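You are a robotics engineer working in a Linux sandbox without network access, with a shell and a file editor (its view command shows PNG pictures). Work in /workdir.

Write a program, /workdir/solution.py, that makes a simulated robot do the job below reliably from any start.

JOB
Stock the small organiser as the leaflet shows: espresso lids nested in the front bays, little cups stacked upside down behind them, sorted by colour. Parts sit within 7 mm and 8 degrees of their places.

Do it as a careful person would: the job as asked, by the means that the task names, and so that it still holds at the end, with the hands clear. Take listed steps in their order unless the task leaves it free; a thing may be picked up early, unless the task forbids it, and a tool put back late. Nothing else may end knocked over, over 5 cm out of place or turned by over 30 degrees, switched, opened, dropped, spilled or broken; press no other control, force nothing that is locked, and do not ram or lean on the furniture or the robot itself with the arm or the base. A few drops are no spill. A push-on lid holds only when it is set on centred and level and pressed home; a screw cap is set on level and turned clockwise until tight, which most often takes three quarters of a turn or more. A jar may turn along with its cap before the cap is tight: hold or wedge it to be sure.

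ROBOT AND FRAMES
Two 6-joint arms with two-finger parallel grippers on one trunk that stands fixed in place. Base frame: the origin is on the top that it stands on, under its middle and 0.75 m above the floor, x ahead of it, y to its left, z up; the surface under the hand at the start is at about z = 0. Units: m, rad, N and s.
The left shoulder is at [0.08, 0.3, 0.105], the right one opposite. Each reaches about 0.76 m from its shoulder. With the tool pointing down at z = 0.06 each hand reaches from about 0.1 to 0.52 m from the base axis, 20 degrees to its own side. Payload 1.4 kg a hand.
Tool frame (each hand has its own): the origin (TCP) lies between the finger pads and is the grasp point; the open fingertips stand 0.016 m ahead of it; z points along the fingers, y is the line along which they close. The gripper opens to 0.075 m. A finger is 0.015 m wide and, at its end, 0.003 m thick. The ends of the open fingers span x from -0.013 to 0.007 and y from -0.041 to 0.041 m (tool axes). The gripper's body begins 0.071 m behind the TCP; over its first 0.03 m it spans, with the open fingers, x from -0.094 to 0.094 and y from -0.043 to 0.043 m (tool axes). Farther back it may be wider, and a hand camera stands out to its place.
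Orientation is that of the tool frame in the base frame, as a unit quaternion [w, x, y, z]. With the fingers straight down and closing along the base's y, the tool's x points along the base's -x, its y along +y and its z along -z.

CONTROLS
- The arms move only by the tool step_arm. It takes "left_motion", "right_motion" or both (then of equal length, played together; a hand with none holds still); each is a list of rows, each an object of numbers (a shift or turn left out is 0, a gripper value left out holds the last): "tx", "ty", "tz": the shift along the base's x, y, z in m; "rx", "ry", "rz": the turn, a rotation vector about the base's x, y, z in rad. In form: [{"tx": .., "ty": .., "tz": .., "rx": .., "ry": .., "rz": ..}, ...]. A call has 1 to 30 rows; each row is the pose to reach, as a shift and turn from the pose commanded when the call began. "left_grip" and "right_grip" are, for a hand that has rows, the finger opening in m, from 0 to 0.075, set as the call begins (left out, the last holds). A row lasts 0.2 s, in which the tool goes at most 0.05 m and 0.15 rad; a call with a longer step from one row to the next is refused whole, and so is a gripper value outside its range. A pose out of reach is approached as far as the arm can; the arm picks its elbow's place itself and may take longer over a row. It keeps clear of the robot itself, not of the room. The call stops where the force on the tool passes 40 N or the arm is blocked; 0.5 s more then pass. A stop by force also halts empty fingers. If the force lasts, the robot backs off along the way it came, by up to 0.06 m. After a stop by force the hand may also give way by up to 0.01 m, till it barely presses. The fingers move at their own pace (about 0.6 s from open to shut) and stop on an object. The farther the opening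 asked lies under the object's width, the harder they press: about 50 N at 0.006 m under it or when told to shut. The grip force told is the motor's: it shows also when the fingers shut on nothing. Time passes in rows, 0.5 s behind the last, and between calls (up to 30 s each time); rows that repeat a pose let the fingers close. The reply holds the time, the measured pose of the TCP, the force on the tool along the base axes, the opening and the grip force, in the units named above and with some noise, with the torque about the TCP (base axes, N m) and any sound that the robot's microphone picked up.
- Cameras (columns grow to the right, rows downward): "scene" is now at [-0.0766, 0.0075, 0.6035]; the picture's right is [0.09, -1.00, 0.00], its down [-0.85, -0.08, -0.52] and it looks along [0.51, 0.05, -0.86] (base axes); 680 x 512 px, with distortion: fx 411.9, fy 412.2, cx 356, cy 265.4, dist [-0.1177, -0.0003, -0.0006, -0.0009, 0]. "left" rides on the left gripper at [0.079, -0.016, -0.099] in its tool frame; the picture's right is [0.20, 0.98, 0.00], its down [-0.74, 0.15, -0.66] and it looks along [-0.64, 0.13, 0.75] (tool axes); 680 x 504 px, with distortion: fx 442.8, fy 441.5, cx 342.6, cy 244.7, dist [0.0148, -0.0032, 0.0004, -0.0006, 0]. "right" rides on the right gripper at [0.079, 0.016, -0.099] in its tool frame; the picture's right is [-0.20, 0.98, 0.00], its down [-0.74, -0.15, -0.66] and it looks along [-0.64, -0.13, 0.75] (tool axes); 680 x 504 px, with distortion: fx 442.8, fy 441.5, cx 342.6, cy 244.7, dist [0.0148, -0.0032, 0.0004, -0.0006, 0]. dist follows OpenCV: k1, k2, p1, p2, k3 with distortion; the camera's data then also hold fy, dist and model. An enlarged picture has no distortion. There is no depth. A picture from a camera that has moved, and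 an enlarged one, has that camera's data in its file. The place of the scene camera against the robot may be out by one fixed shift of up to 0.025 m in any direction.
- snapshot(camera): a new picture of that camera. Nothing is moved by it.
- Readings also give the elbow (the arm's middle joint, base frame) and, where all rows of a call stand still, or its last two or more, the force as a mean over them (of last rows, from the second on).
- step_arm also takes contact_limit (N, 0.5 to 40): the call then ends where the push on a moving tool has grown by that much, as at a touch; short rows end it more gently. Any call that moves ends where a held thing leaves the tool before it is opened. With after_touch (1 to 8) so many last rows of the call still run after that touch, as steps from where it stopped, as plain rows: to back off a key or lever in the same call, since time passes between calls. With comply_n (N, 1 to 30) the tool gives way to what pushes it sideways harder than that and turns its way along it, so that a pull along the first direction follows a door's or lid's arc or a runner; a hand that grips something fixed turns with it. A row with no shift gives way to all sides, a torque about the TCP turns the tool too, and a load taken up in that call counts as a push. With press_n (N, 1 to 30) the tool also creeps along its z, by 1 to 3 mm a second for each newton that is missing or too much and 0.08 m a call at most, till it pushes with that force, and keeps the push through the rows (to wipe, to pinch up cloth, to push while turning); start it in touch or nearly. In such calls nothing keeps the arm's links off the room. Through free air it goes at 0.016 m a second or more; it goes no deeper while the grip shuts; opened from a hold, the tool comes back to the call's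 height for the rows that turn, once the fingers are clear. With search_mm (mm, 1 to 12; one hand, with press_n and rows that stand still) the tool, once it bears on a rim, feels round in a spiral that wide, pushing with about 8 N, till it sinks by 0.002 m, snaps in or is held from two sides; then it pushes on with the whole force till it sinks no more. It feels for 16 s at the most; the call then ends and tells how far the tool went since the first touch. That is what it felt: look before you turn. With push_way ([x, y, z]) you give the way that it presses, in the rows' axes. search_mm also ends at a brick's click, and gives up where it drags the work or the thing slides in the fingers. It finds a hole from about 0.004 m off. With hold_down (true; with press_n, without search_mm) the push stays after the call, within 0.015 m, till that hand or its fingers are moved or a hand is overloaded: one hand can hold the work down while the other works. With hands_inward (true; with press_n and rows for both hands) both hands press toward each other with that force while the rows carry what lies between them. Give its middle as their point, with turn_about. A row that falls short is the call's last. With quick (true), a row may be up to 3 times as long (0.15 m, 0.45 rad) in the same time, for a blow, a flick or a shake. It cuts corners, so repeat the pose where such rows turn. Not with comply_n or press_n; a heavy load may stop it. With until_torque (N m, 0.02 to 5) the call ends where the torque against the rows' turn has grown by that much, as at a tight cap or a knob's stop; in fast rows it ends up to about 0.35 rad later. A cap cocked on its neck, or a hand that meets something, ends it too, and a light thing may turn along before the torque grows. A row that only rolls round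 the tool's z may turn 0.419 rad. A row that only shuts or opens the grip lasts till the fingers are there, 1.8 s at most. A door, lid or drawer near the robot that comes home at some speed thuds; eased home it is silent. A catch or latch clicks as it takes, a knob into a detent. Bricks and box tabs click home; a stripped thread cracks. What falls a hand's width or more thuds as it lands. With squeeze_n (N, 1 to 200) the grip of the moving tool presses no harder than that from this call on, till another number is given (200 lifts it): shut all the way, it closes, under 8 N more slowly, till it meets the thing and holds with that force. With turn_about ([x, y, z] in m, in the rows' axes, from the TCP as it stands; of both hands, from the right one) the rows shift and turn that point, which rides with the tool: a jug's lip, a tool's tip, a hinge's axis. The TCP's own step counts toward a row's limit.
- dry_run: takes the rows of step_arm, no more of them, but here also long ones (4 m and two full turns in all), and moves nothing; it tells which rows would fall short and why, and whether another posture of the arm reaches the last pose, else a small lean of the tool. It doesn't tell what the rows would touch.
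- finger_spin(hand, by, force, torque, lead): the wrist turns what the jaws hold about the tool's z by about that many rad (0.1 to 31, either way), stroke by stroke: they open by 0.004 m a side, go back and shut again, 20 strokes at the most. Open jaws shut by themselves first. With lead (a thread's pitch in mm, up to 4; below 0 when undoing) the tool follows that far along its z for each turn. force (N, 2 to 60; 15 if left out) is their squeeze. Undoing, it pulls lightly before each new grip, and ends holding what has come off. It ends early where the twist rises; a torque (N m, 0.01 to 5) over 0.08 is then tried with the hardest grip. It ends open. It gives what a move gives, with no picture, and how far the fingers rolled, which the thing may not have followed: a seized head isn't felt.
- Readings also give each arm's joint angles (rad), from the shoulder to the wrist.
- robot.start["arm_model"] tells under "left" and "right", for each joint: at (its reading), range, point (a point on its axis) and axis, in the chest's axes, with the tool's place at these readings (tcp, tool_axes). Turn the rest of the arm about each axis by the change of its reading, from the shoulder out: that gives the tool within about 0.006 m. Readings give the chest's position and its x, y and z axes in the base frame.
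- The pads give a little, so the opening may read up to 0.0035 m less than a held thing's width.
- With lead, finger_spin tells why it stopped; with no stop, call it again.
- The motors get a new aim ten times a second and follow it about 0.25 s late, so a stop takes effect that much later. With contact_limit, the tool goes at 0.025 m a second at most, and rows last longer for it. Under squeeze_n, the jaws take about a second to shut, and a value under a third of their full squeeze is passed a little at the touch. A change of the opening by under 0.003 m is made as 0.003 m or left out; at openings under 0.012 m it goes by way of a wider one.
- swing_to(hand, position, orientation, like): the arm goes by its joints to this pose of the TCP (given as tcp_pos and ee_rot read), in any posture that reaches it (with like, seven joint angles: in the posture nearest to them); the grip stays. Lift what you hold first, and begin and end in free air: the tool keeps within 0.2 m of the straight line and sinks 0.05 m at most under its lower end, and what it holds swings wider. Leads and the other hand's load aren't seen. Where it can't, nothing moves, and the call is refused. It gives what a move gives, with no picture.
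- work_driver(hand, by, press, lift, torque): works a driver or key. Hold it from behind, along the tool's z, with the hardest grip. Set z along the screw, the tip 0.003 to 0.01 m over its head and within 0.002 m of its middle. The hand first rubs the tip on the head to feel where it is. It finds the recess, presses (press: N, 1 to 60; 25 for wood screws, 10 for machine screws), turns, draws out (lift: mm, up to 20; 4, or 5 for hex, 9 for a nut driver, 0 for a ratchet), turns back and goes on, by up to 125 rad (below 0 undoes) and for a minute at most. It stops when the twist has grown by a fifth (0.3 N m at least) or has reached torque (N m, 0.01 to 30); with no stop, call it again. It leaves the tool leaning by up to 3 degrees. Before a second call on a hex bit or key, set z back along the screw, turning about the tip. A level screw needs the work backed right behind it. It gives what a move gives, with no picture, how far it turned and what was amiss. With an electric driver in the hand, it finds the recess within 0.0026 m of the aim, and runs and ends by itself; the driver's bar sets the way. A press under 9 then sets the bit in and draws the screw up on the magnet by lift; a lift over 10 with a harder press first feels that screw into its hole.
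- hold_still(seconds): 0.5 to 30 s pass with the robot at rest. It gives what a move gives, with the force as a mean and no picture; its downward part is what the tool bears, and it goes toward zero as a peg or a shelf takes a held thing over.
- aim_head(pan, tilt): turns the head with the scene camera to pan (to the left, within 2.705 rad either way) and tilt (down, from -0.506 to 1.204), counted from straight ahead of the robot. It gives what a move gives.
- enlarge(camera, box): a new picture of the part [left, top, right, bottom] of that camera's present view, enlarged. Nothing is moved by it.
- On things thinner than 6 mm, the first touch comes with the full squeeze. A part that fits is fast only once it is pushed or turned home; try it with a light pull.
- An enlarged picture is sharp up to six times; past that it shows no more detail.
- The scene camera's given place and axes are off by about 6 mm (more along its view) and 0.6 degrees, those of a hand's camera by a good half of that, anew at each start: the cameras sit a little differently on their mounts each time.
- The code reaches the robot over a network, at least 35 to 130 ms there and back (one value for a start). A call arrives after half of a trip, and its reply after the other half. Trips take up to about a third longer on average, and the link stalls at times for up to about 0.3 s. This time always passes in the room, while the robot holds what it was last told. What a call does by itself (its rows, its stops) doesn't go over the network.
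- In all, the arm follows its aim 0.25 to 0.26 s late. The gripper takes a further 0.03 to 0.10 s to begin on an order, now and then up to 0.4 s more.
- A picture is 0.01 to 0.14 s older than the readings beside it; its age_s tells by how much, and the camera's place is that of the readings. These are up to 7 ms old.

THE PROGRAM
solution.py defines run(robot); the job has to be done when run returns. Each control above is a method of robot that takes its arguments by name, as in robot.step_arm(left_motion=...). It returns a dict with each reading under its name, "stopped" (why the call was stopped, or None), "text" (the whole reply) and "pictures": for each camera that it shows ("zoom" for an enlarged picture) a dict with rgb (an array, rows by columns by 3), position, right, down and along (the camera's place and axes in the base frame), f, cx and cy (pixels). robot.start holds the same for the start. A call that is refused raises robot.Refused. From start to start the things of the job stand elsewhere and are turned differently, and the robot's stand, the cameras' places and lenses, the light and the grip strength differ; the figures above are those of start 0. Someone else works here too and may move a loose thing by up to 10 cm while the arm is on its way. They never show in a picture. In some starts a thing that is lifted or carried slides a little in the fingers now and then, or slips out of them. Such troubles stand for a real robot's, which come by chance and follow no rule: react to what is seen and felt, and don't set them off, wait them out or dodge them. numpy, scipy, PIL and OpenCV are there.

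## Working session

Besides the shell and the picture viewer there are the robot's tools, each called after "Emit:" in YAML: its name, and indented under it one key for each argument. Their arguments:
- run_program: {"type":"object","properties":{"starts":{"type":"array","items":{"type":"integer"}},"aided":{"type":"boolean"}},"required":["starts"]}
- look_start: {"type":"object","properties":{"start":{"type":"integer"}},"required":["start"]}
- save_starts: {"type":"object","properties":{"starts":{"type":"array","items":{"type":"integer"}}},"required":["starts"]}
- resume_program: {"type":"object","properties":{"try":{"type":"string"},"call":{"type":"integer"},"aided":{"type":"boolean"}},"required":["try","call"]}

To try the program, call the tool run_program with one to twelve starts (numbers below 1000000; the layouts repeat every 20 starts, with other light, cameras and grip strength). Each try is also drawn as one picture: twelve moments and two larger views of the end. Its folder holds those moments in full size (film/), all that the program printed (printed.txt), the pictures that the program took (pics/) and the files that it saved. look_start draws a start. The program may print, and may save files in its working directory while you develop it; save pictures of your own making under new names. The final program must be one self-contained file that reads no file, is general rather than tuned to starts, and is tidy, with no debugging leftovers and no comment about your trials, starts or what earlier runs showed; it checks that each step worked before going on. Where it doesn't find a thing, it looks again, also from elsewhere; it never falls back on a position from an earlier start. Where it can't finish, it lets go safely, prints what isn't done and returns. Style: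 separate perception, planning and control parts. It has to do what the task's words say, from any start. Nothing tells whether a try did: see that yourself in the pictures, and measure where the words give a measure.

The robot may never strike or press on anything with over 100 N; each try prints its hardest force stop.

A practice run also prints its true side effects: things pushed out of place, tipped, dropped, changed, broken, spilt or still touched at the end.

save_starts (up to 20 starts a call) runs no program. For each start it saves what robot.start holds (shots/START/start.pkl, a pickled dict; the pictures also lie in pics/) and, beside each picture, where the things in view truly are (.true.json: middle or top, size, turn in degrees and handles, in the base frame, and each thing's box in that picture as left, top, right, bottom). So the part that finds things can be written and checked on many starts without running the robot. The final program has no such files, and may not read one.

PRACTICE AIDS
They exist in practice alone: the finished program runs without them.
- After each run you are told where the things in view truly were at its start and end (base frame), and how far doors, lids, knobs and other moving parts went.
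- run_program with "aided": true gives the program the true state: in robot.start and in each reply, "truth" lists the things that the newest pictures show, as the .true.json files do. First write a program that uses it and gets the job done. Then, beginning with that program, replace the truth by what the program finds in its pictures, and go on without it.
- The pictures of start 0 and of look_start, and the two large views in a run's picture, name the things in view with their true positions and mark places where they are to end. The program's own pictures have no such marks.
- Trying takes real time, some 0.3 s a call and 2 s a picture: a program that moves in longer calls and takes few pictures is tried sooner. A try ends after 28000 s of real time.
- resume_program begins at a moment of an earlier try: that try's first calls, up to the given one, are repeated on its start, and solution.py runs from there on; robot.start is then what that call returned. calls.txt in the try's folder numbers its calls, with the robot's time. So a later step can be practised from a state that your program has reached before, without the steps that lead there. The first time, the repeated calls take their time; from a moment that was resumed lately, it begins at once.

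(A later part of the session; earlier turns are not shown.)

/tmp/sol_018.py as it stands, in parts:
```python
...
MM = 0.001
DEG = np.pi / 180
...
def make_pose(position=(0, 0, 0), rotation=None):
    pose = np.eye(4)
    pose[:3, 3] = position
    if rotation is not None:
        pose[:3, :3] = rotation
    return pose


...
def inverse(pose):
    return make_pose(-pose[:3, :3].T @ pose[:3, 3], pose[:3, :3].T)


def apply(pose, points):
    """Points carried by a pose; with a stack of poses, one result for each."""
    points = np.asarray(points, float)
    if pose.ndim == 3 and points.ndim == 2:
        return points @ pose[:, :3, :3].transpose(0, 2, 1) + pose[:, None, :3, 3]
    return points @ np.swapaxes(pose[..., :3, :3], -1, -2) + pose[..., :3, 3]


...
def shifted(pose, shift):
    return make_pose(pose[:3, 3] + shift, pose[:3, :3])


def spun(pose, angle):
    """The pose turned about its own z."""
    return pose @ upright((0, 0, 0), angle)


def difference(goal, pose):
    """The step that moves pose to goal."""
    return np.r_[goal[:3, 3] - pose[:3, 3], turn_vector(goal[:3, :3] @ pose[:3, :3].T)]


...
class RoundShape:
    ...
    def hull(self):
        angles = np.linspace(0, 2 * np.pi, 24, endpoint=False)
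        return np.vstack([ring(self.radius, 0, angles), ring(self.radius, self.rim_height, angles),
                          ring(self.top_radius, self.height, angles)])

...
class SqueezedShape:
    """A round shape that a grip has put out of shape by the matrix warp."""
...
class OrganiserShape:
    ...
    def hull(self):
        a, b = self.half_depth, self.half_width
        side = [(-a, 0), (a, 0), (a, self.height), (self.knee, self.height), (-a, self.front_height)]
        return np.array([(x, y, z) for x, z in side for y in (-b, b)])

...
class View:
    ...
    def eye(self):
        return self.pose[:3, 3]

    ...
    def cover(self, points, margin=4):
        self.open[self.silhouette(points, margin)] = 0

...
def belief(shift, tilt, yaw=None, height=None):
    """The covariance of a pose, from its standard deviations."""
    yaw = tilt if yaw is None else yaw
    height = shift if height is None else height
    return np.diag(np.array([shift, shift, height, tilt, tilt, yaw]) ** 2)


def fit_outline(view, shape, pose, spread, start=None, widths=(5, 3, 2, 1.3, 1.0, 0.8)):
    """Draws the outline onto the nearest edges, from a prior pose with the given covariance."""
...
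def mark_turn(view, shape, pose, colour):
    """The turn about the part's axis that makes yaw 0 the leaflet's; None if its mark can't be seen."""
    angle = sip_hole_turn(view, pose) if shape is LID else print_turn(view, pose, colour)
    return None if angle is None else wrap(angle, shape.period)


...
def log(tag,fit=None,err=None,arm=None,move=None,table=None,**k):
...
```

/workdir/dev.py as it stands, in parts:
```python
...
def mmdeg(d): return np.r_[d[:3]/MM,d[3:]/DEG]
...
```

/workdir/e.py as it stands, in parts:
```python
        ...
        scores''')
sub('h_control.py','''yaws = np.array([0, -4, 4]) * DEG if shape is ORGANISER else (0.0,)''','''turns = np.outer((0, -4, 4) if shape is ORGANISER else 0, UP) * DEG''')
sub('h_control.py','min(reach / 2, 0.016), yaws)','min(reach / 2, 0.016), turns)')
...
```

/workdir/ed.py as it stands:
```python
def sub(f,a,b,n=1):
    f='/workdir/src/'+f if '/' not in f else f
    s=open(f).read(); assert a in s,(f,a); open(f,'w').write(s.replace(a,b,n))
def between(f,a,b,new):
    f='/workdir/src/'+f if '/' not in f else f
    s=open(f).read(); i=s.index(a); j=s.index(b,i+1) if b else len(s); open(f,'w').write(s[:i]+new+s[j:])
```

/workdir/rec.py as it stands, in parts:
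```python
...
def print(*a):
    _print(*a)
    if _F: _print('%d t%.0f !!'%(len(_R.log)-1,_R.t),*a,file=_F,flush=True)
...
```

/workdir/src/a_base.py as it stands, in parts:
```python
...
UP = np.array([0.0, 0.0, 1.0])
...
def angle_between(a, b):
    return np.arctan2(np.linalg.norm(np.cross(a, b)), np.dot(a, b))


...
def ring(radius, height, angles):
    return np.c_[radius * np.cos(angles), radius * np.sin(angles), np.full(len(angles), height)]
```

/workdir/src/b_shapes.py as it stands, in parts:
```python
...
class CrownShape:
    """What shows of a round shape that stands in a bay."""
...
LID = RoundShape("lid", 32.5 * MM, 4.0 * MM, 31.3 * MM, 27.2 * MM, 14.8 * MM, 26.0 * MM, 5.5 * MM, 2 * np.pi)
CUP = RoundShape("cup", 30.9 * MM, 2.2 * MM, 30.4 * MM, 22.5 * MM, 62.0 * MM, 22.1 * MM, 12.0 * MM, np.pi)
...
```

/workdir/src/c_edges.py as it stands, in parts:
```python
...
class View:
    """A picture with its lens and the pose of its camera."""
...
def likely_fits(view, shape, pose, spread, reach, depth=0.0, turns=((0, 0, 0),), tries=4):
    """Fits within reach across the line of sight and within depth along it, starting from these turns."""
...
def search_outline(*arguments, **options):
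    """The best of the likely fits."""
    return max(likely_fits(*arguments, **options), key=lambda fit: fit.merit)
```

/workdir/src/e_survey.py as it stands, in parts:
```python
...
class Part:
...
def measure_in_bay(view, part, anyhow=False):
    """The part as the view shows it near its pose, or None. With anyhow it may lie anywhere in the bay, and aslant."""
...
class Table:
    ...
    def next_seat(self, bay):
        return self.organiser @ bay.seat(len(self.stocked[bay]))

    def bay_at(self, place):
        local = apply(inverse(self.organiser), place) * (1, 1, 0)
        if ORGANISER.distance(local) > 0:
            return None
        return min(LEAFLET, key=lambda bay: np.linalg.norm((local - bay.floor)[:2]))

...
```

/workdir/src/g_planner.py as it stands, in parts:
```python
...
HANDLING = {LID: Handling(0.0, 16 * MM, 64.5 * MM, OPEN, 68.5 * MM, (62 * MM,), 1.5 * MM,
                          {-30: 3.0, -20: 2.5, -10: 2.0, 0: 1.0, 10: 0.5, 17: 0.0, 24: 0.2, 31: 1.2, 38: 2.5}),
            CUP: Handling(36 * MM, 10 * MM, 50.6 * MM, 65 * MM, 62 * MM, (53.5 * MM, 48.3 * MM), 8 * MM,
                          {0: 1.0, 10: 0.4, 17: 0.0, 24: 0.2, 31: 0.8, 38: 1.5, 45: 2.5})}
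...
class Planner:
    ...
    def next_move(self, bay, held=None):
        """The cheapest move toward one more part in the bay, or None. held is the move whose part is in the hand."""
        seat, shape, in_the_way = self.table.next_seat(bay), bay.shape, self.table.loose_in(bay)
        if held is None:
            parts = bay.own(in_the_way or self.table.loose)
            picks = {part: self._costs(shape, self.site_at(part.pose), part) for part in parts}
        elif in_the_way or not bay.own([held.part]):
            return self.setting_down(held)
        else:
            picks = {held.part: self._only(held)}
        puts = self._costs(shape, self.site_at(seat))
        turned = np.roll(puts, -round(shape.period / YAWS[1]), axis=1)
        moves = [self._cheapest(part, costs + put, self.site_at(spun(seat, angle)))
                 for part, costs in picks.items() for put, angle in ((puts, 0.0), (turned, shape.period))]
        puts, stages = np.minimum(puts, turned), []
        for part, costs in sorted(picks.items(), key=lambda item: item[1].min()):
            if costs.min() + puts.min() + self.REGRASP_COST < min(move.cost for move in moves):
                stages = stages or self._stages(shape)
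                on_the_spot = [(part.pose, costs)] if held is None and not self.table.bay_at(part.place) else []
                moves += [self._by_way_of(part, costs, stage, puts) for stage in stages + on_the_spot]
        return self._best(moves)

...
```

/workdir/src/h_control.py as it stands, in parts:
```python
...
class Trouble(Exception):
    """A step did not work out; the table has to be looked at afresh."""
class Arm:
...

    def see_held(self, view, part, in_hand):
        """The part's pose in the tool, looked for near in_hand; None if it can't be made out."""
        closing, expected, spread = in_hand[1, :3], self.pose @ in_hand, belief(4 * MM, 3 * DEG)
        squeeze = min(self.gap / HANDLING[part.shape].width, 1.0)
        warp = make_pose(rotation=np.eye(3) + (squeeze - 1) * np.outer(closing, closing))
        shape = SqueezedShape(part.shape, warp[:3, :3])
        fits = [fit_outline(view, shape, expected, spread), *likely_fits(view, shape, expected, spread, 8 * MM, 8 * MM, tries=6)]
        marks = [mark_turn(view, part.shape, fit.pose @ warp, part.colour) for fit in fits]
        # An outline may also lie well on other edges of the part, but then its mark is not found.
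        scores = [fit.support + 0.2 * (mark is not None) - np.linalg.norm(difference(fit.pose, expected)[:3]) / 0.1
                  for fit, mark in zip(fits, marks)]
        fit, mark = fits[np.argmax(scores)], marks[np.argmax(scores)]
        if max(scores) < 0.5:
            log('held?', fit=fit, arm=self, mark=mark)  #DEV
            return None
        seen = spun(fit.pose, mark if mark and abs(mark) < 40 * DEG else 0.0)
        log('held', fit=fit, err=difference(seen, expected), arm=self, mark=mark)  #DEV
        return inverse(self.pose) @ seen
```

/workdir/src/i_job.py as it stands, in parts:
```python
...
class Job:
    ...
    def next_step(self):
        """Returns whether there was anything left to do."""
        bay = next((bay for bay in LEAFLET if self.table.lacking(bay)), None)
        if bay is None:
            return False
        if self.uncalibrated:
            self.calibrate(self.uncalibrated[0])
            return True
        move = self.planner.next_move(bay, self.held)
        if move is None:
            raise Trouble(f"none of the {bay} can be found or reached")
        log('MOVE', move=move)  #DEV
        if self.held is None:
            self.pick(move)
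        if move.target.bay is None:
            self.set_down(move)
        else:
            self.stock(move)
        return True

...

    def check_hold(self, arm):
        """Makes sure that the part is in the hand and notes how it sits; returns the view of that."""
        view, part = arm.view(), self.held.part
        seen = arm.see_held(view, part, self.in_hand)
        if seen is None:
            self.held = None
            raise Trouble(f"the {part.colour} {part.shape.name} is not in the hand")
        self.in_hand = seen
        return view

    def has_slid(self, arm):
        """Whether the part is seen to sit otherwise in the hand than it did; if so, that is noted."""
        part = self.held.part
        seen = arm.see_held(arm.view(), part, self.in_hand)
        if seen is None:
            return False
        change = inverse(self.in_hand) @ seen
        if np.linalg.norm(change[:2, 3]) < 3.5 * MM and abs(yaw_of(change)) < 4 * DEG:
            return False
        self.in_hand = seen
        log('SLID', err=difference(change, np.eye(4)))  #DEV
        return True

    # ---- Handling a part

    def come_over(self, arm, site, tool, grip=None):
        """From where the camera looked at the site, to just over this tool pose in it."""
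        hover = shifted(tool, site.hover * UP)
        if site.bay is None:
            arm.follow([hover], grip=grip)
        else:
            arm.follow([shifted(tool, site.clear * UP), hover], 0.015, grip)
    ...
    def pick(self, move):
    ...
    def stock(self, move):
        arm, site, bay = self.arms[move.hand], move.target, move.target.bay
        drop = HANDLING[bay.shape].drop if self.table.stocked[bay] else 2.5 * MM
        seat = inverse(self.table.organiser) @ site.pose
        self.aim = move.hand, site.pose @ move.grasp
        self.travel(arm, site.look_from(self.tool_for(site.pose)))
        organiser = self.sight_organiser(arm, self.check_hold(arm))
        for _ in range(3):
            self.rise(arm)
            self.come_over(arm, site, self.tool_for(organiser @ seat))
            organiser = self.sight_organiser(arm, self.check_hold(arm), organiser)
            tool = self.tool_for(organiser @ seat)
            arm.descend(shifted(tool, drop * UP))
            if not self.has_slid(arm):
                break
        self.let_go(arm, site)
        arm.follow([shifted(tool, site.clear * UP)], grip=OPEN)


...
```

```bash
cd /workdir; grep -h ' held s' runs/017_*/dev.txt runs/018_*/dev.txt | sed -E 's/.*gap ([0-9.]+)\/([-0-9.]+).*/\1 \2/' | python -c "
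import sys,numpy as np
a=np.array([l.split() for l in sys.stdin],float)
for m,n in ((a[:,0]>57,'lid'),(a[:,0]<57,'cup')):
    print(n,m.sum(),np.percentile(a[m,0],[0,1,5,50,95,100]),np.percentile(a[m,1],[0,1,5,25,50,95,100]))
"; sed -n 1,140p runs/017_start46/dev.txt | cut -c1-170
```

```text
lid 517 [62.4 63.2 64.  64.3 64.5 64.5] [ 3.4    7.332 15.18  19.    20.9   28.2   29.7  ]
cup 260 [46.7   46.759 47.1   48.3   48.3   48.5  ] [0.  0.4 0.6 1.  1.3 2.2 6.1]
0 t0 mount s0.79 v1.00 [ 3.2  2.5  3.1 -0.4  0.2  0.2]
2 t6 mount s0.76 v1.00 [ 0.2  3.7 -5.9  0.3 -0.1 -0.1]
11 t13 survey org [293.  -67.4] 0.6 loose 11 all True
13 t31 locate s0.82 v0.73 [-13.7 -19.2   6.9  -2.6   0.9   0.6] {'again': False}
15 t34 locate s0.73 v0.82 [-0.1  0.1 -1.   0.1 -0.1  0.4] {'again': False}
17 t40 survey org [293.  -67.4] 0.6 loose 11 all True
18 t40 survey org [293.  -67.4] 0.6 loose 11 all True
20 t46 locate s0.73 v0.77 [-6.8  0.8  7.5  2.4 -1.1 -3. ] {'again': False}
22 t50 locate s0.70 v0.87 [-1.8 -3.3 -0.6 -0.4  0.9 -0.3] {'again': False}
24 t56 survey org [293.  -67.4] 0.6 loose 11 all True
25 t56 survey org [293.  -67.4] 0.6 loose 11 all True
25 t56 MOVE white cup at (0.408, -0.229) right lean 17 yaw -3 -> 26 BAY cost 0.1
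28 t67 locate s0.70 v1.00 [ 5.1 -8.1 -6.4 -0.5  0.1  0. ] {'again': False}
28 t67 mark mark 5
32 t70 locate s0.77 v0.87 [-4.7  3.2  3.1 -0.3  0.8 -0. ] {'again': True}
32 t70 mark mark -2
33 t71 down [ 1.  -0.6 -7.4 -0.3 -0.5  0.1] gap 65.0/0.1 Fz 0.4
34 t72 down [-0.5 -1.1 -1.7 -0.1  0.2 -0. ] gap 65.0/0.0 Fz -0.4
36 t74 STOP gap 48.3/1.0 Fz -0.3 {'stop': 'stopped in row 1 (right hand): the held thing left the tool; the commanded pose is now the measured one'}
37 t75 grip [-0.5 -0.  -1.8  0.1  0.3  0.1] gap 48.3/1.4 Fz 0.0
39 t76 held s0.73 v0.78 [ 1.9 -0.9  0.9 -1.1 -1.4  0.7] gap 48.3/1.0 Fz -0.9 mark 2
41 t80 held s0.74 v0.77 [-0.9 -0.4  1.  -0.  -0.2 -2. ] gap 48.3/0.9 Fz -0.7 mark -3
41 t80 locate s0.74 v0.35 [-0.5  2.3  2.9  0.5 -0.2 -0. ] {'again': False}
45 t84 held s0.72 v0.77 [ 0.2  0.  -0.3 -0.3 -0.   1.3] gap 48.3/1.1 Fz 0.2 mark -1
45 t84 locate s0.87 v0.24 [-0.3 -0.6  1.4  0.4 -0.1 -0.1] {'again': True}
46 t85 down [  2.1   0.4 -19.5   0.3  -0.3   0. ] gap 48.3/1.2 Fz 0.5
47 t86 down [ -1.2  -1.1 -12.6  -0.5   0.3   0.2] gap 48.3/1.3 Fz 1.5
48 t88 down [ 0.1  0.8 -0.6 -0.4  0.2  0.2] gap 48.3/1.1 Fz 0.4
49 t89 open [ 0.2  0.3  0.9 -0.4  0.2 -0.2] gap 62.3/0.2 Fz 0.0
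55 t98 insp s0.81 v1.00 [-0.1 -0.1  0.1 -0.  -0.  -0. ]
55 t98 BAY s0.90 v1.00 [-1.7 -0.4 -0.3 -0.1  0.6  0. ] mark -2 {'bay': 'white cups'}
55 t98 survey org [293.  -67.4] 0.6 loose 10 all True 
      TRUE cup [-1.3 -0.5] z 28 yaw 0 tilt 0
55 t98 MOVE white cup at (0.396, 0.192) left lean -0 yaw -84 -> -75 [130.  40.] cost 5.6
58 t109 locate s0.59 v1.00 [-3.2  3.1 -5.3 -0.4  0.4 -0. ] {'again': False}
58 t109 mark mark -1
61 t111 locate s0.57 v1.00 [-0.5 -1.9  0.8  0.3 -0.4  0. ] {'again': True}
61 t111 mark mark None
62 t113 down [-0.9  1.7 -8.8  0.2  0.3  0.2] gap 65.0/0.0 Fz 1.1
63 t114 down [0.1 0.1 0.8 0.2 0.2 0.1] gap 65.0/0.1 Fz 0.8
65 t116 STOP gap 47.5/2.9 Fz -0.2 {'stop': 'stopped in row 1 (left hand): the held thing left the tool; the commanded pose is now the measured one'}
66 t117 grip [ 0.5 -0.6  2.1  0.1 -0.2 -0.1] gap 47.1/2.4 Fz -0.2
68 t118 held s0.57 v0.73 [ 0.4  0.9  0.1  0.5 -0.9  1.8] gap 47.1/2.0 Fz -1.7 mark 3
70 t122 held s0.80 v0.72 [ 0.1  0.8 -0.5  1.8 -0.1 -0.5] gap 47.5/1.9 Fz 0.4 mark 0
71 t124 down [  0.1  -0.1 -16.7  -0.8   0.2  -0. ] gap 47.5/2.4 Fz 0.3
72 t125 down [ 0.9 -1.1 -8.4 -0.  -0.3 -0.1] gap 47.5/2.7 Fz 0.7
73 t126 down [-0.3  0.  -2.3  0.6 -0.  -0.1] gap 47.5/2.2 Fz 0.1
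74 t127 down+ [ 0.3 -0.3 -0.4  0.2 -0.1 -0.1] gap 47.1/2.6 Fz -1.0
75 t128 open [ 0.6 -0.2 -0.4  0.2 -0.1  0. ] gap 65.4/0.0 Fz -0.1
80 t135 insp s0.81 v1.00 [-0.1 -0.1  0.1 -0.  -0.  -0. ]
80 t135 BAY s0.89 v1.00 [-1.7 -0.4 -0.3 -0.1  0.7  0. ] mark -2 {'bay': 'white cups'}
80 t135 survey org [293.  -67.4] 0.6 loose 10 all True 
      TRUE cup [-1.3 -0.5] z 28 yaw 0 tilt 0
80 t135 MOVE white cup at (0.130, 0.040) right lean 17 yaw 95 -> 41 BAY cost 0.0
83 t144 locate s0.66 v1.00 [-1.1  8.8 -0.8  0.5  0.4  0. ] {'again': False}
83 t144 mark mark 0
86 t147 locate s0.67 v0.87 [ 0.1 -3.2  3.2  0.3  0.4  0. ] {'again': True}
86 t147 mark mark 0
87 t148 down [ 1.4 -1.7 -9.1 -0.1  0.  -0.2] gap 65.0/0.1 Fz 0.5
88 t149 down [-0.3  0.4 -0.2 -0.3  0.   0.1] gap 65.0/0.0 Fz 0.3
90 t151 STOP gap 48.3/1.1 Fz 0.6 {'stop': 'stopped in row 1 (right hand): the held thing left the tool; the commanded pose is now the measured one'}
91 t152 grip [ 0.2  0.8  0.4  0.2 -0.1 -0.1] gap 48.3/1.2 Fz -1.1
93 t154 held s0.75 v0.78 [-0.3  0.4  0.3 -0.5  0.3  0.2] gap 48.3/1.1 Fz -0.9 mark 0
95 t157 held s0.78 v0.77 [-0.5 -0.   0.5  1.4 -1.1 -1. ] gap 48.3/1.2 Fz -2.3 mark -2
95 t157 locate s0.68 v0.34 [-0.4 -1.6  0.7 -0.   0.3 -0.2] {'again': False}
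98 t160 held s0.67 v0.77 [ 0.8  0.3 -0.2  0.1 -0.4  0.5] gap 48.3/1.9 Fz -2.6 mark -2
98 t160 locate s0.77 v0.19 [-1.6  1.8  1.1  0.   0.1  0.3] {'again': True}
99 t162 down [ -0.9   0.6 -21.    0.2  -0.3   0.1] gap 48.3/1.5 Fz -2.4
100 t163 down [ 1.1 -1.7 -7.5 -0.1 -0.5 -0.4] gap 48.3/0.9 Fz 0.8
101 t164 down [-0.  -1.4 -0.3 -0.  -0.2 -0.2] gap 48.3/1.3 Fz 0.0
102 t165 open [ 0.3 -1.7 -0.3 -0.1 -0.2  0.1] gap 62.3/0.1 Fz -0.6
108 t174 insp s0.79 v1.00 [-0.1 -0.1  0.1 -0.  -0.  -0. ]
108 t174 BAY s0.83 v1.00 [-6.6  1.3 -0.2  0.1  3.4 -0. ] mark None {'bay': 'white cups'}
108 t174 survey org [293.  -67.4] 0.6 loose 9 all True 
      TRUE cup [-2.3  1.5] z 28 yaw 0 tilt 0 
      TRUE cup [-2.3  1.5] z 40 yaw 0 tilt 0
108 t174 MOVE brown cup at (0.449, -0.337) right lean 17 yaw -59 -> 26 BAY cost 0.4
111 t185 locate s0.86 v1.00 [-1.5 -3.9  1.1 -0.3 -0.1 -0. ] {'again': False}
111 t185 mark mark 0
114 t188 locate s0.88 v0.87 [-0.1  2.   0.9 -0.2 -0.1  0. ] {'again': True}
114 t188 mark mark 0
115 t189 down [ 0.9  0.8 -7.1 -0.  -0.2 -0.1] gap 65.0/0.1 Fz 1.4
116 t190 down [-0.2  0.5 -1.8 -0.  -0.  -0.2] gap 65.0/0.1 Fz -0.2
118 t192 STOP gap 47.1/1.6 Fz 1.3 {'stop': 'stopped in row 1 (right hand): the held thing left the tool; the commanded pose is now the measured one'}
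119 t193 grip [ 0.5  0.   0.3 -0.2 -0.1 -0.3] gap 47.1/1.5 Fz -0.3
121 t194 held s0.84 v0.78 [-0.5  1.1  1.7 -0.5 -1.8 -0.1] gap 47.1/2.2 Fz -1.3 mark -3
123 t198 held s0.72 v0.78 [ 0.3  0.  -0.5  0.1  0.4  0.1] gap 47.1/1.9 Fz -0.7 mark -1
123 t198 locate s0.67 v0.29 [-0.9  0.5  0.2  0.   0.   0.1] {'again': False}
127 t202 held s0.74 v0.77 [-0.3 -0.1  0.9 -0.  -0.7  0.7] gap 47.1/1.4 Fz 1.0 mark -1
127 t202 locate s0.74 v0.21 [-0.  -0.5  0.4  0.  -0.1  0. ] {'again': True}
128 t204 down [  0.2   0.1 -21.5   0.    0.4  -0. ] gap 47.1/1.1 Fz 0.9
129 t205 down [-1.  -0.4 -8.7  0.2  0.1  0.1] gap 47.1/1.7 Fz 0.6
130 t206 down [ 0.8  0.8  1.  -0.  -0.3 -0. ] gap 47.1/1.7 Fz 0.2
131 t207 open [ 0.8 -0.2  1.  -0.1 -0.1 -0. ] gap 62.3/0.1 Fz 1.3
136 t214 insp s0.76 v1.00 [-0.1 -0.1  0.1 -0.  -0.  -0. ]
136 t214 BAY s0.84 v1.00 [-6.7  1.3 -0.2  0.1  3.4 -0. ] mark None {'bay': 'white cups'}
136 t214 BAY s0.86 v1.00 [-2.   0.4 -0.2  0.3  1.4 -0. ] mark None {'bay': 'brown cups'}
136 t214 survey org [293.  -67.4] 0.6 loose 8 all True 
      TRUE cup [-2.3  1.5] z 28 yaw 0 tilt 0 
      TRUE cup [-2.3  1.5] z 40 yaw 0 tilt 0 
      TRUE cup [-0.3  0.5] z 28 yaw 180 tilt 0
136 t214 MOVE brown cup at (0.401, 0.095) left lean 17 yaw -30 -> -54 BAY cost 1.7
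139 t224 locate s0.82 v1.00 [ 2.9  1.7 -2.5  0.8  0.6  0. ] {'again': False}
139 t224 mark mark 1
141 t226 locate s0.81 v0.84 [-1.4  0.1  1.3  0.3 -0.5  0. ] {'again': True}
141 t226 mark mark 2
142 t227 down [-1.6  0.2 -9.9  0.1  0.1 -0. ] gap 65.0/0.0 Fz 0.5
143 t228 down [-0.8 -0.2 -1.   0.2  0.3 -0. ] gap 65.0/0.0 Fz 0.1
145 t230 STOP gap 47.1/2.1 Fz 0.2 {'stop': 'stopped in row 1 (left hand): the held thing left the tool; the commanded pose is now the measured one'}
146 t231 grip [-0.7 -0.   0.5  0.   0.2 -0.1] gap 47.1/1.8 Fz 0.2
148 t232 held s0.85 v0.78 [ 1.2 -0.1  0.4 -0.4 -0.2 -1.3] gap 47.1/1.4 Fz -0.7 mark -1
150 t236 held s0.86 v0.79 [-0.2 -0.   0.5 -0.3 -0.1 -0.3] gap 47.1/2.2 Fz -1.4 mark 1
150 t236 locate s0.68 v0.28 [-1.5 -1.2  1.6  0.1  0.1  0. ] {'again': False}
151 t238 STOP gap 47.1/2.1 Fz -0.6 {'stop': None}
152 t239 STOP gap 47.1/2.1 Fz -0.8 {'stop': None}
153 t240 STOP gap 47.1/1.4 Fz -1.3 {'stop': None}
154 t241 STOP gap 47.1/1.4 Fz -0.9 {'stop': None}
154 t241 !! Trying again, because the left arm does not get to where it should.
155 t241 held s0.83 v0.78 [-0.1  0.2  0.1  0.7  0.8  0.1] gap 47.1/1.4 Fz -0.9 mark 0
159 t248 insp s0.76 v1.00 [-0.1 -0.1  0.1 -0.  -0.  -0. ]
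159 t248 BAY s0.83 v1.00 [-6.6  1.4 -0.2  0.1  3.4 -0. ] mark -4 {'bay': 'white cups'}
159 t248 BAY s0.86 v1.00 [-2.   0.4 -0.1  0.3  1.4 -0. ] mark None {'bay': 'brown cups'}
159 t248 survey org [293.  -67.4] 0.6 loose 7 all True 
      TRUE cup [-2.3  1.5] z 28 yaw 0 tilt 0 
      TRUE cup [-2.3  1.5] z 40 yaw 0 tilt 0 
      TRUE TIPPED {'name': 'little paper cup', 'centre': [0.118, 0.476, 0.127], 'size': [0.062, 0.062, 0.062], 'yaw': 32.0, 'tilt': 9, 'foot_top_z': [0.089, 0.164]} 
      TRUE cup [-0.3  0.5] z 28 yaw 180 tilt 0
159 t248 MOVE brown cup at (0.401, 0.095) left lean 17 yaw -27 -> -105 [130. -40.] cost 4.3
162 t259 held s0.88 v0.79 [ 0.  -0.   0.2 -1.1  0.1  0.5] gap 47.1/2.0 Fz -0.4 mark -1
163 t260 down [ 0.1  1.9 -9.6  0.3 -0.1 -0.1] gap 47.1/2.0 Fz 1.2
164 t262 down [ 2.3  0.2 -0.5 -0.1 -0.1  0.3] gap 47.1/2.6 Fz 0.0
165 t263 open [ 2.   0.3 -0.1 -0.   0.   0.1] gap 65.4/0.0 Fz 0.8
170 t271 insp s0.76 v1.00 [-0.1 -0.1  0.1 -0.  -0.  -0. ]
170 t271 BAY s0.84 v1.00 [-6.6  1.4 -0.2  0.1  3.4 -0. ] mark None {'bay': 'white cups'}
170 t271 BAY s0.86 v1.00 [-1.9  0.4 -0.2  0.2  1.3 -0. ] mark None {'bay': 'brown cups'}
171 t271 survey org [293.  -67.4] 0.6 loose 8 all True 
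      TRUE cup [-2.3  1.5] z 28 yaw 0 tilt 0 
      TRUE cup [-2.3  1.5] z 40 yaw 0 tilt 0 
      TRUE cup [-0.3  0.5] z 28 yaw 180 tilt 0
171 t271 MOVE brown cup at (0.131, -0.038) right lean 17 yaw 158 -> 31 BAY cost 0.9
```

```bash
cd /workdir; cat > /tmp/e1.py <<'EOF'
import sys; sys.path.insert(0,'/workdir')
from ed import *
between('h_control.py','    def see_held(',None,'''    def squeezed(self, part, in_hand):
        """How the grip puts the part out of shape, as a pose that isn't rigid."""
        closing, squeeze = in_hand[1, :3], min(self.gap / HANDLING[part.shape].width, 1.0)
        return make_pose(rotation=np.eye(3) + (squeeze - 1) * np.outer(closing, closing))

    def held_turn(self, view, part, in_hand):
        """How far the held part's mark lies from where in_hand has it, or None if it isn't seen near there."""
        angle = mark_turn(view, part.shape, self.pose @ in_hand @ self.squeezed(part, in_hand), part.colour)
        return angle if angle is not None and abs(angle) < 40 * DEG else None

    def see_held(self, view, part, in_hand):
        """The part's pose in the tool, looked for near in_hand; None if it can't be made out."""
        shape = SqueezedShape(part.shape, self.squeezed(part, in_hand)[:3, :3])
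        expected, spread = self.pose @ in_hand, belief(4 * MM, 3 * DEG)
        fits = likely_fits(view, shape, expected, spread, 8 * MM, 8 * MM, tries=6)
        fits.append(fit_outline(view, shape, expected, spread))
        poses = [inverse(self.pose) @ fit.pose for fit in fits]
        turns = [self.held_turn(view, part, pose) for pose in poses]
        # An outline may also lie well on other edges of the part, but then its mark is not found.
        scores = [fit.support + 0.2 * (angle is not None) - np.linalg.norm((pose - in_hand)[:3, 3]) / 0.1
                  for fit, pose, angle in zip(fits, poses, turns)]
        best = int(np.argmax(scores))
        log('held' if scores[best] > 0.5 else 'held?', fit=fits[best], err=difference(self.pose @ spun(poses[best], turns[best] or 0.0), expected), arm=self, mark=turns[best])  #DEV
        return spun(poses[best], turns[best] or 0.0) if scores[best] > 0.5 else None


''')
between('i_job.py','    def check_hold(','    # ---- Handling a part','''    def check_hold(self, arm):
        """Makes sure that the part is in the hand and notes how it sits; returns the view past it."""
        view, part = arm.view(), self.held.part
        seen = arm.see_held(view, part, self.in_hand)
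        if seen is not None:
            self.in_hand = seen
        elif not arm.feels_part:
            self.held = None
            raise Trouble(f"the {part.colour} {part.shape.name} is not in the hand")
        view.cover(apply(arm.pose @ self.in_hand, part.shape.hull()))
        return view

    def has_turned(self, arm):
        """Whether the held part is seen to have turned in the fingers since it was last checked."""
        angle = arm.held_turn(arm.view(), self.held.part, self.in_hand)
        log('turned', mark=angle, arm=arm)  #DEV
        return angle is not None and abs(angle) > 4.5 * DEG

''')
sub('i_job.py','if not self.has_slid(arm):','if not self.has_turned(arm):')
sub('i_job.py','''        if self.held is None:
            self.pick(move)
        if move.target.bay is None:
''','''        if self.held is None:
            self.pick(move)
            if self.table.bay_at(move.part.place):
                return True    # the stack that it came from has to be looked at again first
        if move.target.bay is None:
''')
sub('e_survey.py','''    def bay_at(self, place):''','''    def next_aim(self, bay):
        """The next seat, but right over the stack as it stands."""
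        seat, stack = self.next_seat(bay), self.stocked[bay]
        return shifted(seat, (stack[-1].place - seat[:3, 3]) * (1, 1, 0)) if stack else seat

    def bay_at(self, place):''')
sub('g_planner.py','seat, shape, in_the_way = self.table.next_seat(bay)','seat, shape, in_the_way = self.table.next_aim(bay)')
EOF
git -C /workdir status >/dev/null 2>&1; cp -r src /tmp/src_pre19; python /tmp/e1.py; grep -n "cover" /tmp/src_017/h_control.py /tmp/src_017/i_job.py; grep -n "def see_held" -A22 /tmp/sol_018.py
```

```text
/tmp/src_017/h_control.py:117:            view.cover(apply(self.pose, hull))
/tmp/src_017/h_control.py:171:        view.cover(apply(seen, part.shape.hull()))
/tmp/src_017/i_job.py:150:                view.cover(apply(part.pose, CUP.hull()), 8)
1554:    def see_held(self, view, part, in_hand):
1555-        """The part's pose in the tool, looked for near in_hand; None if it isn't there. The view then masks it."""
1556-        closing = in_hand[1, :3]
1557-        squeeze = min(self.gap / HANDLING[part.shape].width, 1.0)
1558-        warp = np.eye(3) + (squeeze - 1) * np.outer(closing, closing)
1559-        fit = search_outline(view, SqueezedShape(part.shape, warp), self.pose @ in_hand,
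1560-                             belief(4 * MM, 3 * DEG), 8 * MM)
1561-        if fit.support < 0.42:
1562-            log('held?', fit=fit, arm=self)  #DEV
1563-            return None
1564-        angle = mark_turn(view, part.shape, fit.pose @ make_pose(rotation=warp), part.colour)
1565-        seen = spun(fit.pose, angle if angle and abs(angle) < 40 * DEG else 0.0)
1566-        log('held', fit=fit, err=difference(seen, self.pose @ in_hand), arm=self, mark=angle)  #DEV
1567-        view.cover(apply(seen, part.shape.hull()))
1568-        return inverse(self.pose) @ seen
1569-
1570-
1571-# =============================================================================
1572-# The job
1573-# =============================================================================
1574-
1575-class Job:
1576-    """Moves one part at a time, and looks over the table with both arms at rest before each move."""
```

```bash
cd /workdir; cat > /tmp/e2.py <<'EOF'
import sys; sys.path.insert(0,'/workdir')
from ed import *
between('e_survey.py','def measure_in_bay(','    angle = mark_turn(view, shape, fit.pose, part.colour) if','''def measure_in_bay(view, part, anyhow=False):
    """The part as the view shows it near its pose, or None. With anyhow it may lie anywhere in the bay."""
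    shape, reach = part.shape, 25 * MM if anyhow else 10 * MM
    crown, tilt = CrownShape(shape), 2 * DEG if shape is LID else 1 * DEG
    slants = np.vstack([np.zeros(3), ring(14 * DEG, 0, np.arange(6) * np.pi / 3)])
    level = search_outline(view, crown, part.pose, belief(0.4 * reach, tilt, height=1 * MM), reach)
    aslant = search_outline(view, crown, part.pose, belief(0.6 * reach, 8 * DEG, height=3 * MM), reach,
                            turns=slants, tries=8)
    fit = aslant if aslant.support > level.support + 0.09 else level
''')
EOF
python /tmp/e2.py
cat > t37.py <<'EOF'
from dev import *
import time
np.set_printoptions(precision=1)
SH={'lid':LID,'cup':CUP}
def truth_at(r,pose,shape):
    T=r['truth']; T=T if isinstance(T,list) else T['things']
    c=[x for x in T if x['name']==('espresso lid' if shape is LID else 'little paper cup') and np.linalg.norm(np.array(x['centre'][:2])-pose[:2,3])<0.04]
    return max(c,key=lambda x:x['centre'][2]) if c else None
n=0;t0=time.process_time()
for d in sorted(glob.glob('runs/018_*')):
    rec=pickle.load(open(d+'/log.pkl','rb')); seen=set()
    for _,k,vp,sh,col,pose,anyhow,res in [a for a in pickle.load(open(d+'/aux.pkl','rb')) if a[0]=='bay']:
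        t=truth_at(rec[k][2],pose,SH[sh])
        key=t and (tuple(t['centre']),t['yaw'],t['tilt'],anyhow)
        if key in seen and t: continue
        seen.add(key); n+=1
        m=measure_in_bay(View(rec[k][2]['pictures']['zoom'],vp),Part(SH[sh],col,pose),anyhow)
        tl=m and angle_between(m.pose[:3,2],UP)/DEG
        if anyhow or m is None or tl>0 or t is None or t['tilt']>2: print(d[-2:],k,col,sh,'anyhow' if anyhow else '','true tilt',t and t['tilt'],'meas',tl and round(tl,1),'old',None if res is None else round(angle_between(res[:3,2],UP)/DEG,1), m is not None and res is not None and mmdeg(difference(m.pose,res)))
print(n,(time.process_time()-t0)/n)
EOF
export OMP_NUM_THREADS=1; (timeout 550 python t37.py > /tmp/t37.txt 2>&1 &) ; timeout 550 python t31.py; cat /tmp/t37.txt
```

```text
('black lids', 'again') 30 min [2.3] med [3.7] max [5.1] [4.8 4.9 4.9 5.1]
('black lids', 'below') 30 min [9.] med [43.5] max [150.] [ 56.3  95.4  96.6 150. ]
('black lids', 'first') 40 min [ 6.2 -1.5 -0.6 -1.6 -1. ] med [19.5 -0.3  0.2 -0.3 -1. ] max [137.5   0.8   1.7   0.8   1. ] [ 33.1  41.4  53.6 137.5]
('brown cups', 'again') 70 min [0.8] med [4.3] max [12.5] [12.5 12.5 12.5 12.5]
('brown cups', 'below') 10 min [93.2] med [114.6] max [129.8] [120.1 126.1 128.2 129.8]
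('brown cups', 'first') 20 min [ 6.5 -1.3 -0.4 -0.6 -4. ] med [37.4 -0.   0.  -0.4 -2. ] max [61.8  0.8  0.5 -0.   1. ] [50.  50.  58.3 61.8]
('white cups', 'again') 90 min [0.3] med [5.3] max [37.5] [37.5 37.5 37.5 37.5]
('white cups', 'below') 10 min [104.7] med [116.3] max [142.3] [119.  129.4 133.4 142.3]
('white cups', 'first') 20 min [12.5 -0.8 -0.5 -1.1 -4. ] med [27.1  0.2 -0.1 -0.3 -1.5] max [52.   1.   0.4 -0.  -1. ] [38.9 45.3 49.6 52. ]
('white lids', 'below') 20 min [25.1] med [43.1] max [93.5] [52.4 52.5 71.2 93.5]
('white lids', 'first') 30 min [ 6.4 -1.6 -1.2 -2.2 -2. ] med [22.8 -0.9 -0.3  0.2 -0.5] max [62.5  0.4  0.3  0.8  1. ] [35.3 36.  42.  62.5]
63 305 black lid  true tilt 13 meas 13.6 old None False
63 305 black lid anyhow true tilt 13 meas 13.7 old 13.7 [-0. -0.  0. -0.  0.  0.]
63 519 black lid  true tilt 7 meas 0.0 old 0.0 [0. 0. 0. 0. 0. 0.]
63 650 white lid anyhow true tilt 0 meas 0.0 old 0.0 [ 0.9  0.3 -1.4  0.   0.  -0. ]
63 746 white lid  true tilt 9 meas 10.0 old 0.0 [ 1.9 -0.9  2.1 -1.8 -9.9 -1. ]
63 746 white lid anyhow true tilt 9 meas 9.3 old 9.3 [-0. -0.  0. -0.  0. -0.]
65 258 black lid anyhow true tilt 0 meas 0.0 old 0.0 [-0.6  0.   1.   0.   0.  -0. ]
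65 336 black lid  true tilt None meas None old None False
65 336 black lid anyhow true tilt None meas None old None False
65 527 black lid  true tilt 11 meas 11.8 old 0.0 [ 0.4 -0.4 -0.6 -9.9  6.3 -3. ]
65 556 black lid  true tilt 9 meas 9.7 old 0.0 [ 0.4 -0.1 -0.8 -8.   5.4 -3. ]
67 282 black lid anyhow true tilt 0 meas 0.0 old 0.0 [ 0.  0. -0.  0.  0. -0.]
67 670 white lid anyhow true tilt 0 meas 0.0 old 0.0 [ 1.5  0.3 -2.2  0.   0.   0. ]
68 281 black lid anyhow true tilt 0 meas 0.0 old 0.0 [ 0.5 -0.  -1.   0.   0.   0. ]
68 356 black lid  true tilt 14 meas 0.0 old 0.0 [0. 0. 0. 0. 0. 0.]
68 409 black lid  true tilt 4 meas 0.0 old 0.0 [0. 0. 0. 0. 0. 0.]
68 465 black lid  true tilt 5 meas 0.0 old 0.0 [0. 0. 0. 0. 0. 0.]
68 538 black lid  true tilt 3 meas 0.0 old 0.0 [0. 0. 0. 0. 0. 0.]
68 568 black lid  true tilt 3 meas 0.0 old 0.0 [0. 0. 0. 0. 0. 0.]
84 0.4042884178809524
```

```bash
cd /workdir; sed -n '/^def measure_in_bay/,/^def clutter/p' src/e_survey.py; sed -n 305,420p runs/018_start68/dev.txt | cut -c1-170
```

```text
def measure_in_bay(view, part, anyhow=False):
    """The part as the view shows it near its pose, or None. With anyhow it may lie anywhere in the bay."""
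    shape, reach = part.shape, 25 * MM if anyhow else 10 * MM
    crown, tilt = CrownShape(shape), 2 * DEG if shape is LID else 1 * DEG
    slants = np.vstack([np.zeros(3), ring(14 * DEG, 0, np.arange(6) * np.pi / 3)])
    level = search_outline(view, crown, part.pose, belief(0.4 * reach, tilt, height=1 * MM), reach)
    aslant = search_outline(view, crown, part.pose, belief(0.6 * reach, 8 * DEG, height=3 * MM), reach,
                            turns=slants, tries=8)
    fit = aslant if aslant.support > level.support + 0.09 else level
    angle = mark_turn(view, shape, fit.pose, part.colour) if fit.support > 0.48 else None
    log('bay', fit=fit, err=difference(fit.pose, part.pose), mark=angle, part=str(part), anyhow=anyhow)  #DEV
    if fit.support <= 0.48 or anyhow and angle is None:
        return None
    pose = spun(fit.pose, angle or 0.0)
    if angle_between(pose[:3, 2], UP) < 7 * DEG:
        pose = upright(apply(pose, shape.height * UP) - shape.height * UP, yaw_of(pose))
    return Part(shape, part.colour, pose)


def clutter_heights(view, organiser, known):
341 t527 held s0.77 v0.84 [ 0.1  1.5  1.  -0.7 -0.   1. ] gap 64.3/26.6 Fz -0.2 mark 1
341 t527 INJECT {'f': (0, 0, 13)}
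343 t532 held s0.79 v0.84 [-0.9 -0.5  0.9 -0.  -0.  -1.1] gap 64.3/26.8 Fz 1.6 mark -1
343 t532 locate s0.73 v0.48 [ 0.3 -0.7  1.9  0.1 -0.3 -0.2] {'again': False}
345 t534 held s0.73 v0.84 [ 0.2  0.1 -0.1 -0.   0.  -0.1] gap 64.3/26.1 Fz 1.4 mark 0
345 t534 locate s0.74 v0.42 [-0.5  0.  -1.1 -0.  -0.1 -0. ] {'again': True}
346 t536 down [ -0.5  -0.1 -20.   -0.3   0.1   0. ] gap 64.3/26.8 Fz 0.6
347 t536 down [-1.3 -1.4 -8.1 -0.2 -0.1 -0.3] gap 64.3/26.6 Fz 0.8
348 t538 down [-1.1 -0.3 -1.4  0.1  0.1 -0. ] gap 64.3/26.6 Fz 1.4
349 t538 held? s0.40 v0.83 gap 64.3/26.6 Fz 1.4
350 t539 open gap 66.7/0.1 Fz 0.7
356 t549 insp s0.77 v1.00 [-0.1 -0.1 -0.  -0.  -0.   0.2]
356 t549 bay s0.62 v1.00 [-0.4  1.5  0.3  2.  -3.4  0. ] mark 14 {'part': 'black lid at (0.228, -0.026)', 'anyhow': False}
356 t549 bay s0.93 v1.00 [ 0.  -0.2 -0.2 -0.1  0.2  0. ] mark 0 {'part': 'white cup at (0.303, 0.073)', 'anyhow': False}
356 t549 top {'bay': 'white cups', 'dev': np.float64(0.05)}
356 t549 bay s0.75 v1.00 [-3.2  0.9 -0.2  0.2  2.5  0. ] mark None {'part': 'brown cup at (0.302, -0.027)', 'anyhow': False}
356 t549 top {'bay': 'brown cups', 'dev': np.float64(0.13)}
356 t549 judge {'dev': np.float64(1.75)}
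356 t549 !! The black lid at (0.226, -0.025) does not sit well.
356 t549 survey org [266.2  23.7] -0.4 loose 6 all True 
      TRUE cup [-2.3 -0.5] z 28 yaw 2 tilt 0 
      TRUE cup [-2.3 -0.5] z 40 yaw 2 tilt 0 
      TRUE cup [-2.3 -0.5] z 28 yaw -2 tilt 0 
      TRUE cup [-2.3 -0.5] z 40 yaw 178 tilt 0 
      TRUE lid [4.3 1.5] z 6 yaw 0 tilt 0 
      TRUE lid [-0.7  0.5] z 5 yaw 13 tilt 14
356 t549 MOVE black lid at (0.226, -0.025) left lean 17 yaw -1 -> -15 [350. 240.] cost 14.0
359 t561 locate s0.63 v1.00 [ 1.8 -1.   2.6 -0.   0.1 -0. ] {'again': False}
359 t561 mark mark None
363 t564 locate s0.54 v1.00 [-1.4 -0.3  1.2  0.5 -0.4  0. ] {'again': True}
363 t564 mark mark None
364 t566 down [ -0.7   1.1 -21.6   0.2  -0.2   0.3] gap 68.9/0.0 Fz 0.5
365 t567 down [-0.5 -1.  -8.   0.1 -0.2 -0.3] gap 68.9/0.0 Fz 0.6
366 t568 down [ 0.7 -0.  -1.1 -0.1 -0.  -0.2] gap 68.9/0.2 Fz -0.3
367 t569 grip [ 0.6 -0.3 -1.6 -0.1 -0.  -0.2] gap 62.4/3.2 Fz 0.5
369 t571 held s0.59 v0.89 [ 2.  -1.1 -0.4  4.7 -2.7  1.1] gap 62.4/3.4 Fz -1.3 mark None
371 t576 held s0.59 v0.88 [-1.   0.8  0.7 -1.1 -2.7 -0.3] gap 62.4/3.4 Fz 1.1 mark None
372 t577 down [  0.7  -0.5 -17.5   0.2  -0.3   0.2] gap 62.4/3.6 Fz -0.9
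373 t578 down [-0.1  1.  -8.8  0.1 -0.1 -0.1] gap 62.4/3.1 Fz 0.3
374 t579 down [-0.1  0.1 -2.   0.1  0.2 -0.2] gap 62.4/3.0 Fz 3.2
375 t580 down+ [-0.   0.8 -1.8  0.1  0.2 -0.2] gap 62.4/3.3 Fz 2.6
376 t581 open gap 74.9/0.0 Fz 3.4
381 t589 insp s0.77 v1.00 [-0.1 -0.1 -0.  -0.  -0.   0.2]
381 t589 bay s0.93 v1.00 [ 0.1 -0.2 -0.2 -0.1  0.2  0. ] mark 0 {'part': 'white cup at (0.303, 0.073)', 'anyhow': False}
381 t589 top {'bay': 'white cups', 'dev': np.float64(0.05)}
381 t589 bay s0.76 v1.00 [-3.2  0.9 -0.2  0.2  2.5  0. ] mark None {'part': 'brown cup at (0.302, -0.027)', 'anyhow': False}
381 t589 top {'bay': 'brown cups', 'dev': np.float64(0.12)}
381 t589 bay s0.70 v1.00 [-1.6  1.  -0.1 -0.3  3.  -0. ] mark -1 {'part': 'black lid at (0.231, -0.023)', 'anyhow': False}
381 t589 top {'bay': 'black lids', 'dev': np.float64(0.19)}
381 t589 judge {'dev': np.float64(0.67)}
381 t589 survey org [266.2  23.7] -0.4 loose 6 all True 
      TRUE cup [-2.3 -0.5] z 28 yaw 2 tilt 0 
      TRUE cup [-2.3 -0.5] z 40 yaw 2 tilt 0 
      TRUE cup [-2.3 -0.5] z 28 yaw -2 tilt 0 
      TRUE cup [-2.3 -0.5] z 40 yaw 178 tilt 0 
      TRUE lid [3.3 3.5] z 6 yaw -1 tilt 0
381 t589 MOVE black lid at (0.350, 0.240) left lean 17 yaw -0 -> -0 BAY cost 4.7
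383 t600 locate s0.80 v1.00 [ 1.7 -0.4  0.8  0.3 -0.4 -0. ] {'again': False}
383 t600 mark mark -3
386 t602 locate s0.76 v1.00 [-0.9  0.5 -0.1  0.1 -0.  -0. ] {'again': True}
386 t602 mark mark 0
387 t604 down [ -0.2   0.5 -11.    0.1   0.3   0.1] gap 74.9/0.0 Fz 1.5
388 t605 down [ 0.  -0.6 -1.4  0.1  0.  -0.1] gap 74.9/0.1 Fz 4.4
390 t607 grip [-0.1 -1.5 -1.1 -0.4  0.3 -0.1] gap 64.3/27.1 Fz 4.0
392 t609 held s0.78 v0.83 [ 0.   1.8  1.9 -1.7 -0.2  1. ] gap 64.3/26.2 Fz -0.2 mark 1
394 t614 held s0.81 v0.83 [-1.  -0.3  0.9 -0.1 -0.1 -1. ] gap 64.3/26.8 Fz 1.7 mark -1
394 t614 locate s0.76 v0.49 [-1.4 -1.  -0.2 -0.1  0.3  0.1] {'again': False}
397 t617 held s0.77 v0.83 [ 0.3  0.1 -0.2 -0.  -0.1 -0. ] gap 64.3/26.4 Fz 0.8 mark 0
397 t617 locate s0.76 v0.38 [ 1.3  1.   0.1 -0.2  0.   0.1] {'again': True}
398 t618 down [ -1.9  -0.5 -21.1  -0.   -0.   -0. ] gap 64.3/27.0 Fz -0.2
399 t619 down [-1.2  0.4 -7.1 -0.1 -0.1 -0. ] gap 64.3/27.0 Fz 0.2
400 t620 down [-0.   0.3 -2.6  0.1  0.2  0.2] gap 64.3/27.4 Fz 3.8
401 t621 down+ [-0.2  0.4 -1.7  0.3  0.2  0.3] gap 64.3/26.4 Fz 3.6
402 t621 held s0.44 v0.82 [ 0.4  0.4  0.1 -1.7 -3.6  3. ] gap 64.3/26.4 Fz 3.6 mark 3
403 t622 open gap 68.4/0.0 Fz 0.9
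409 t632 insp s0.77 v1.00 [-0.1 -0.1 -0.  -0.  -0.   0.2]
409 t632 bay s0.73 v1.00 [ 1.2  2.3 -0.1  0.5  0.5  0. ] mark -1 {'part': 'black lid at (0.228, -0.026)', 'anyhow': False}
409 t632 bay s0.93 v1.00 [ 0.  -0.3 -0.1 -0.1  0.2  0. ] mark 0 {'part': 'white cup at (0.303, 0.073)', 'anyhow': False}
409 t632 top {'bay': 'white cups', 'dev': np.float64(0.04)}
409 t632 bay s0.76 v1.00 [-3.1  0.9 -0.2  0.3  2.4  0. ] mark None {'part': 'brown cup at (0.302, -0.027)', 'anyhow': False}
409 t632 top {'bay': 'brown cups', 'dev': np.float64(0.12)}
409 t632 judge {'dev': np.float64(0.37)}
409 t632 survey org [266.2  23.7] -0.4 loose 5 all True 
      TRUE cup [-2.3 -0.5] z 28 yaw 2 tilt 0 
      TRUE cup [-2.3 -0.5] z 40 yaw 2 tilt 0 
      TRUE cup [-2.3 -0.5] z 28 yaw -2 tilt 0 
      TRUE cup [-2.3 -0.5] z 40 yaw 178 tilt 0 
      TRUE lid [2.3 3.5] z 6 yaw -2 tilt 0 
      TRUE lid [0.3 2.5] z 9 yaw -1 tilt 4
409 t632 MOVE black lid at (0.265, -0.231) right lean 10 yaw 71 -> -15 [ 350. -200.] cost 10.6
411 t644 locate s0.83 v1.00 [ 0.1  1.3 -1.2  0.2  0.9 -0. ] {'again': False}
411 t644 mark mark 1
414 t646 locate s0.80 v1.00 [-0.   0.2  0.5 -0.3  0.5  0. ] {'again': True}
414 t646 mark mark 0
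415 t647 down [ 0.3 -0.9 -7.5  0.1  0.  -0.4] gap 74.9/0.0 Fz 1.1
416 t648 down [-0.5 -0.9 -1.7 -0.1  0.2  0. ] gap 74.9/0.1 Fz 3.0
418 t650 grip [-1.7 -0.9 -1.6 -0.   0.5  0.2] gap 64.3/26.6 Fz 3.9
420 t652 held s0.81 v0.84 [ 1.3 -1.   2.   0.2  1.9 -1.1] gap 64.3/26.9 Fz -0.5 mark -1
422 t656 held s0.90 v0.84 [-0.2  0.2  0.2 -1.   1.  -1. ] gap 64.3/26.8 Fz -0.5 mark -1
423 t657 down [-2.5 -0.1 -9.7  0.2  0.3  0.6] gap 64.3/26.5 Fz 1.0
424 t659 down [-1.5  1.2 -0.9 -0.1  0.1  0.3] gap 64.3/26.8 Fz -0.2
425 t660 open gap 74.9/0.1 Fz 2.0
430 t668 insp s0.77 v1.00 [-0.1 -0.1 -0.  -0.  -0.   0.2]
430 t668 bay s0.93 v1.00 [ 0.  -0.3 -0.1 -0.1  0.2  0. ] mark 0 {'part': 'white cup at (0.303, 0.073)', 'anyhow': False}
430 t668 top {'bay': 'white cups', 'dev': np.float64(0.04)}
430 t668 bay s0.76 v1.00 [-3.2  0.9 -0.2  0.3  2.5  0. ] mark None {'part': 'brown cup at (0.302, -0.027)', 'anyhow': False}
430 t668 top {'bay': 'brown cups', 'dev': np.float64(0.12)}
430 t668 bay s0.75 v1.00 [-0.   0.2 -0.1  0.6  0.4 -0. ] mark 0 {'part': 'black lid at (0.229, -0.023)', 'anyhow': False}
430 t668 top {'bay': 'black lids', 'dev': np.float64(0.02)}
430 t668 survey org [266.2  23.7] -0.4 loose 5 all True 
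      TRUE cup [-2.3 -0.5] z 28 yaw 2 tilt 0 
      TRUE cup [-2.3 -0.5] z 40 yaw 2 tilt 0 
      TRUE cup [-2.3 -0.5] z 28 yaw -2 tilt 0 
      TRUE cup [-2.3 -0.5] z 40 yaw 178 tilt 0 
      TRUE lid [2.3 3.5] z 6 yaw -2 tilt 0 
      TRUE lid [0.3 2.5] z 9 yaw -1 tilt 4
```

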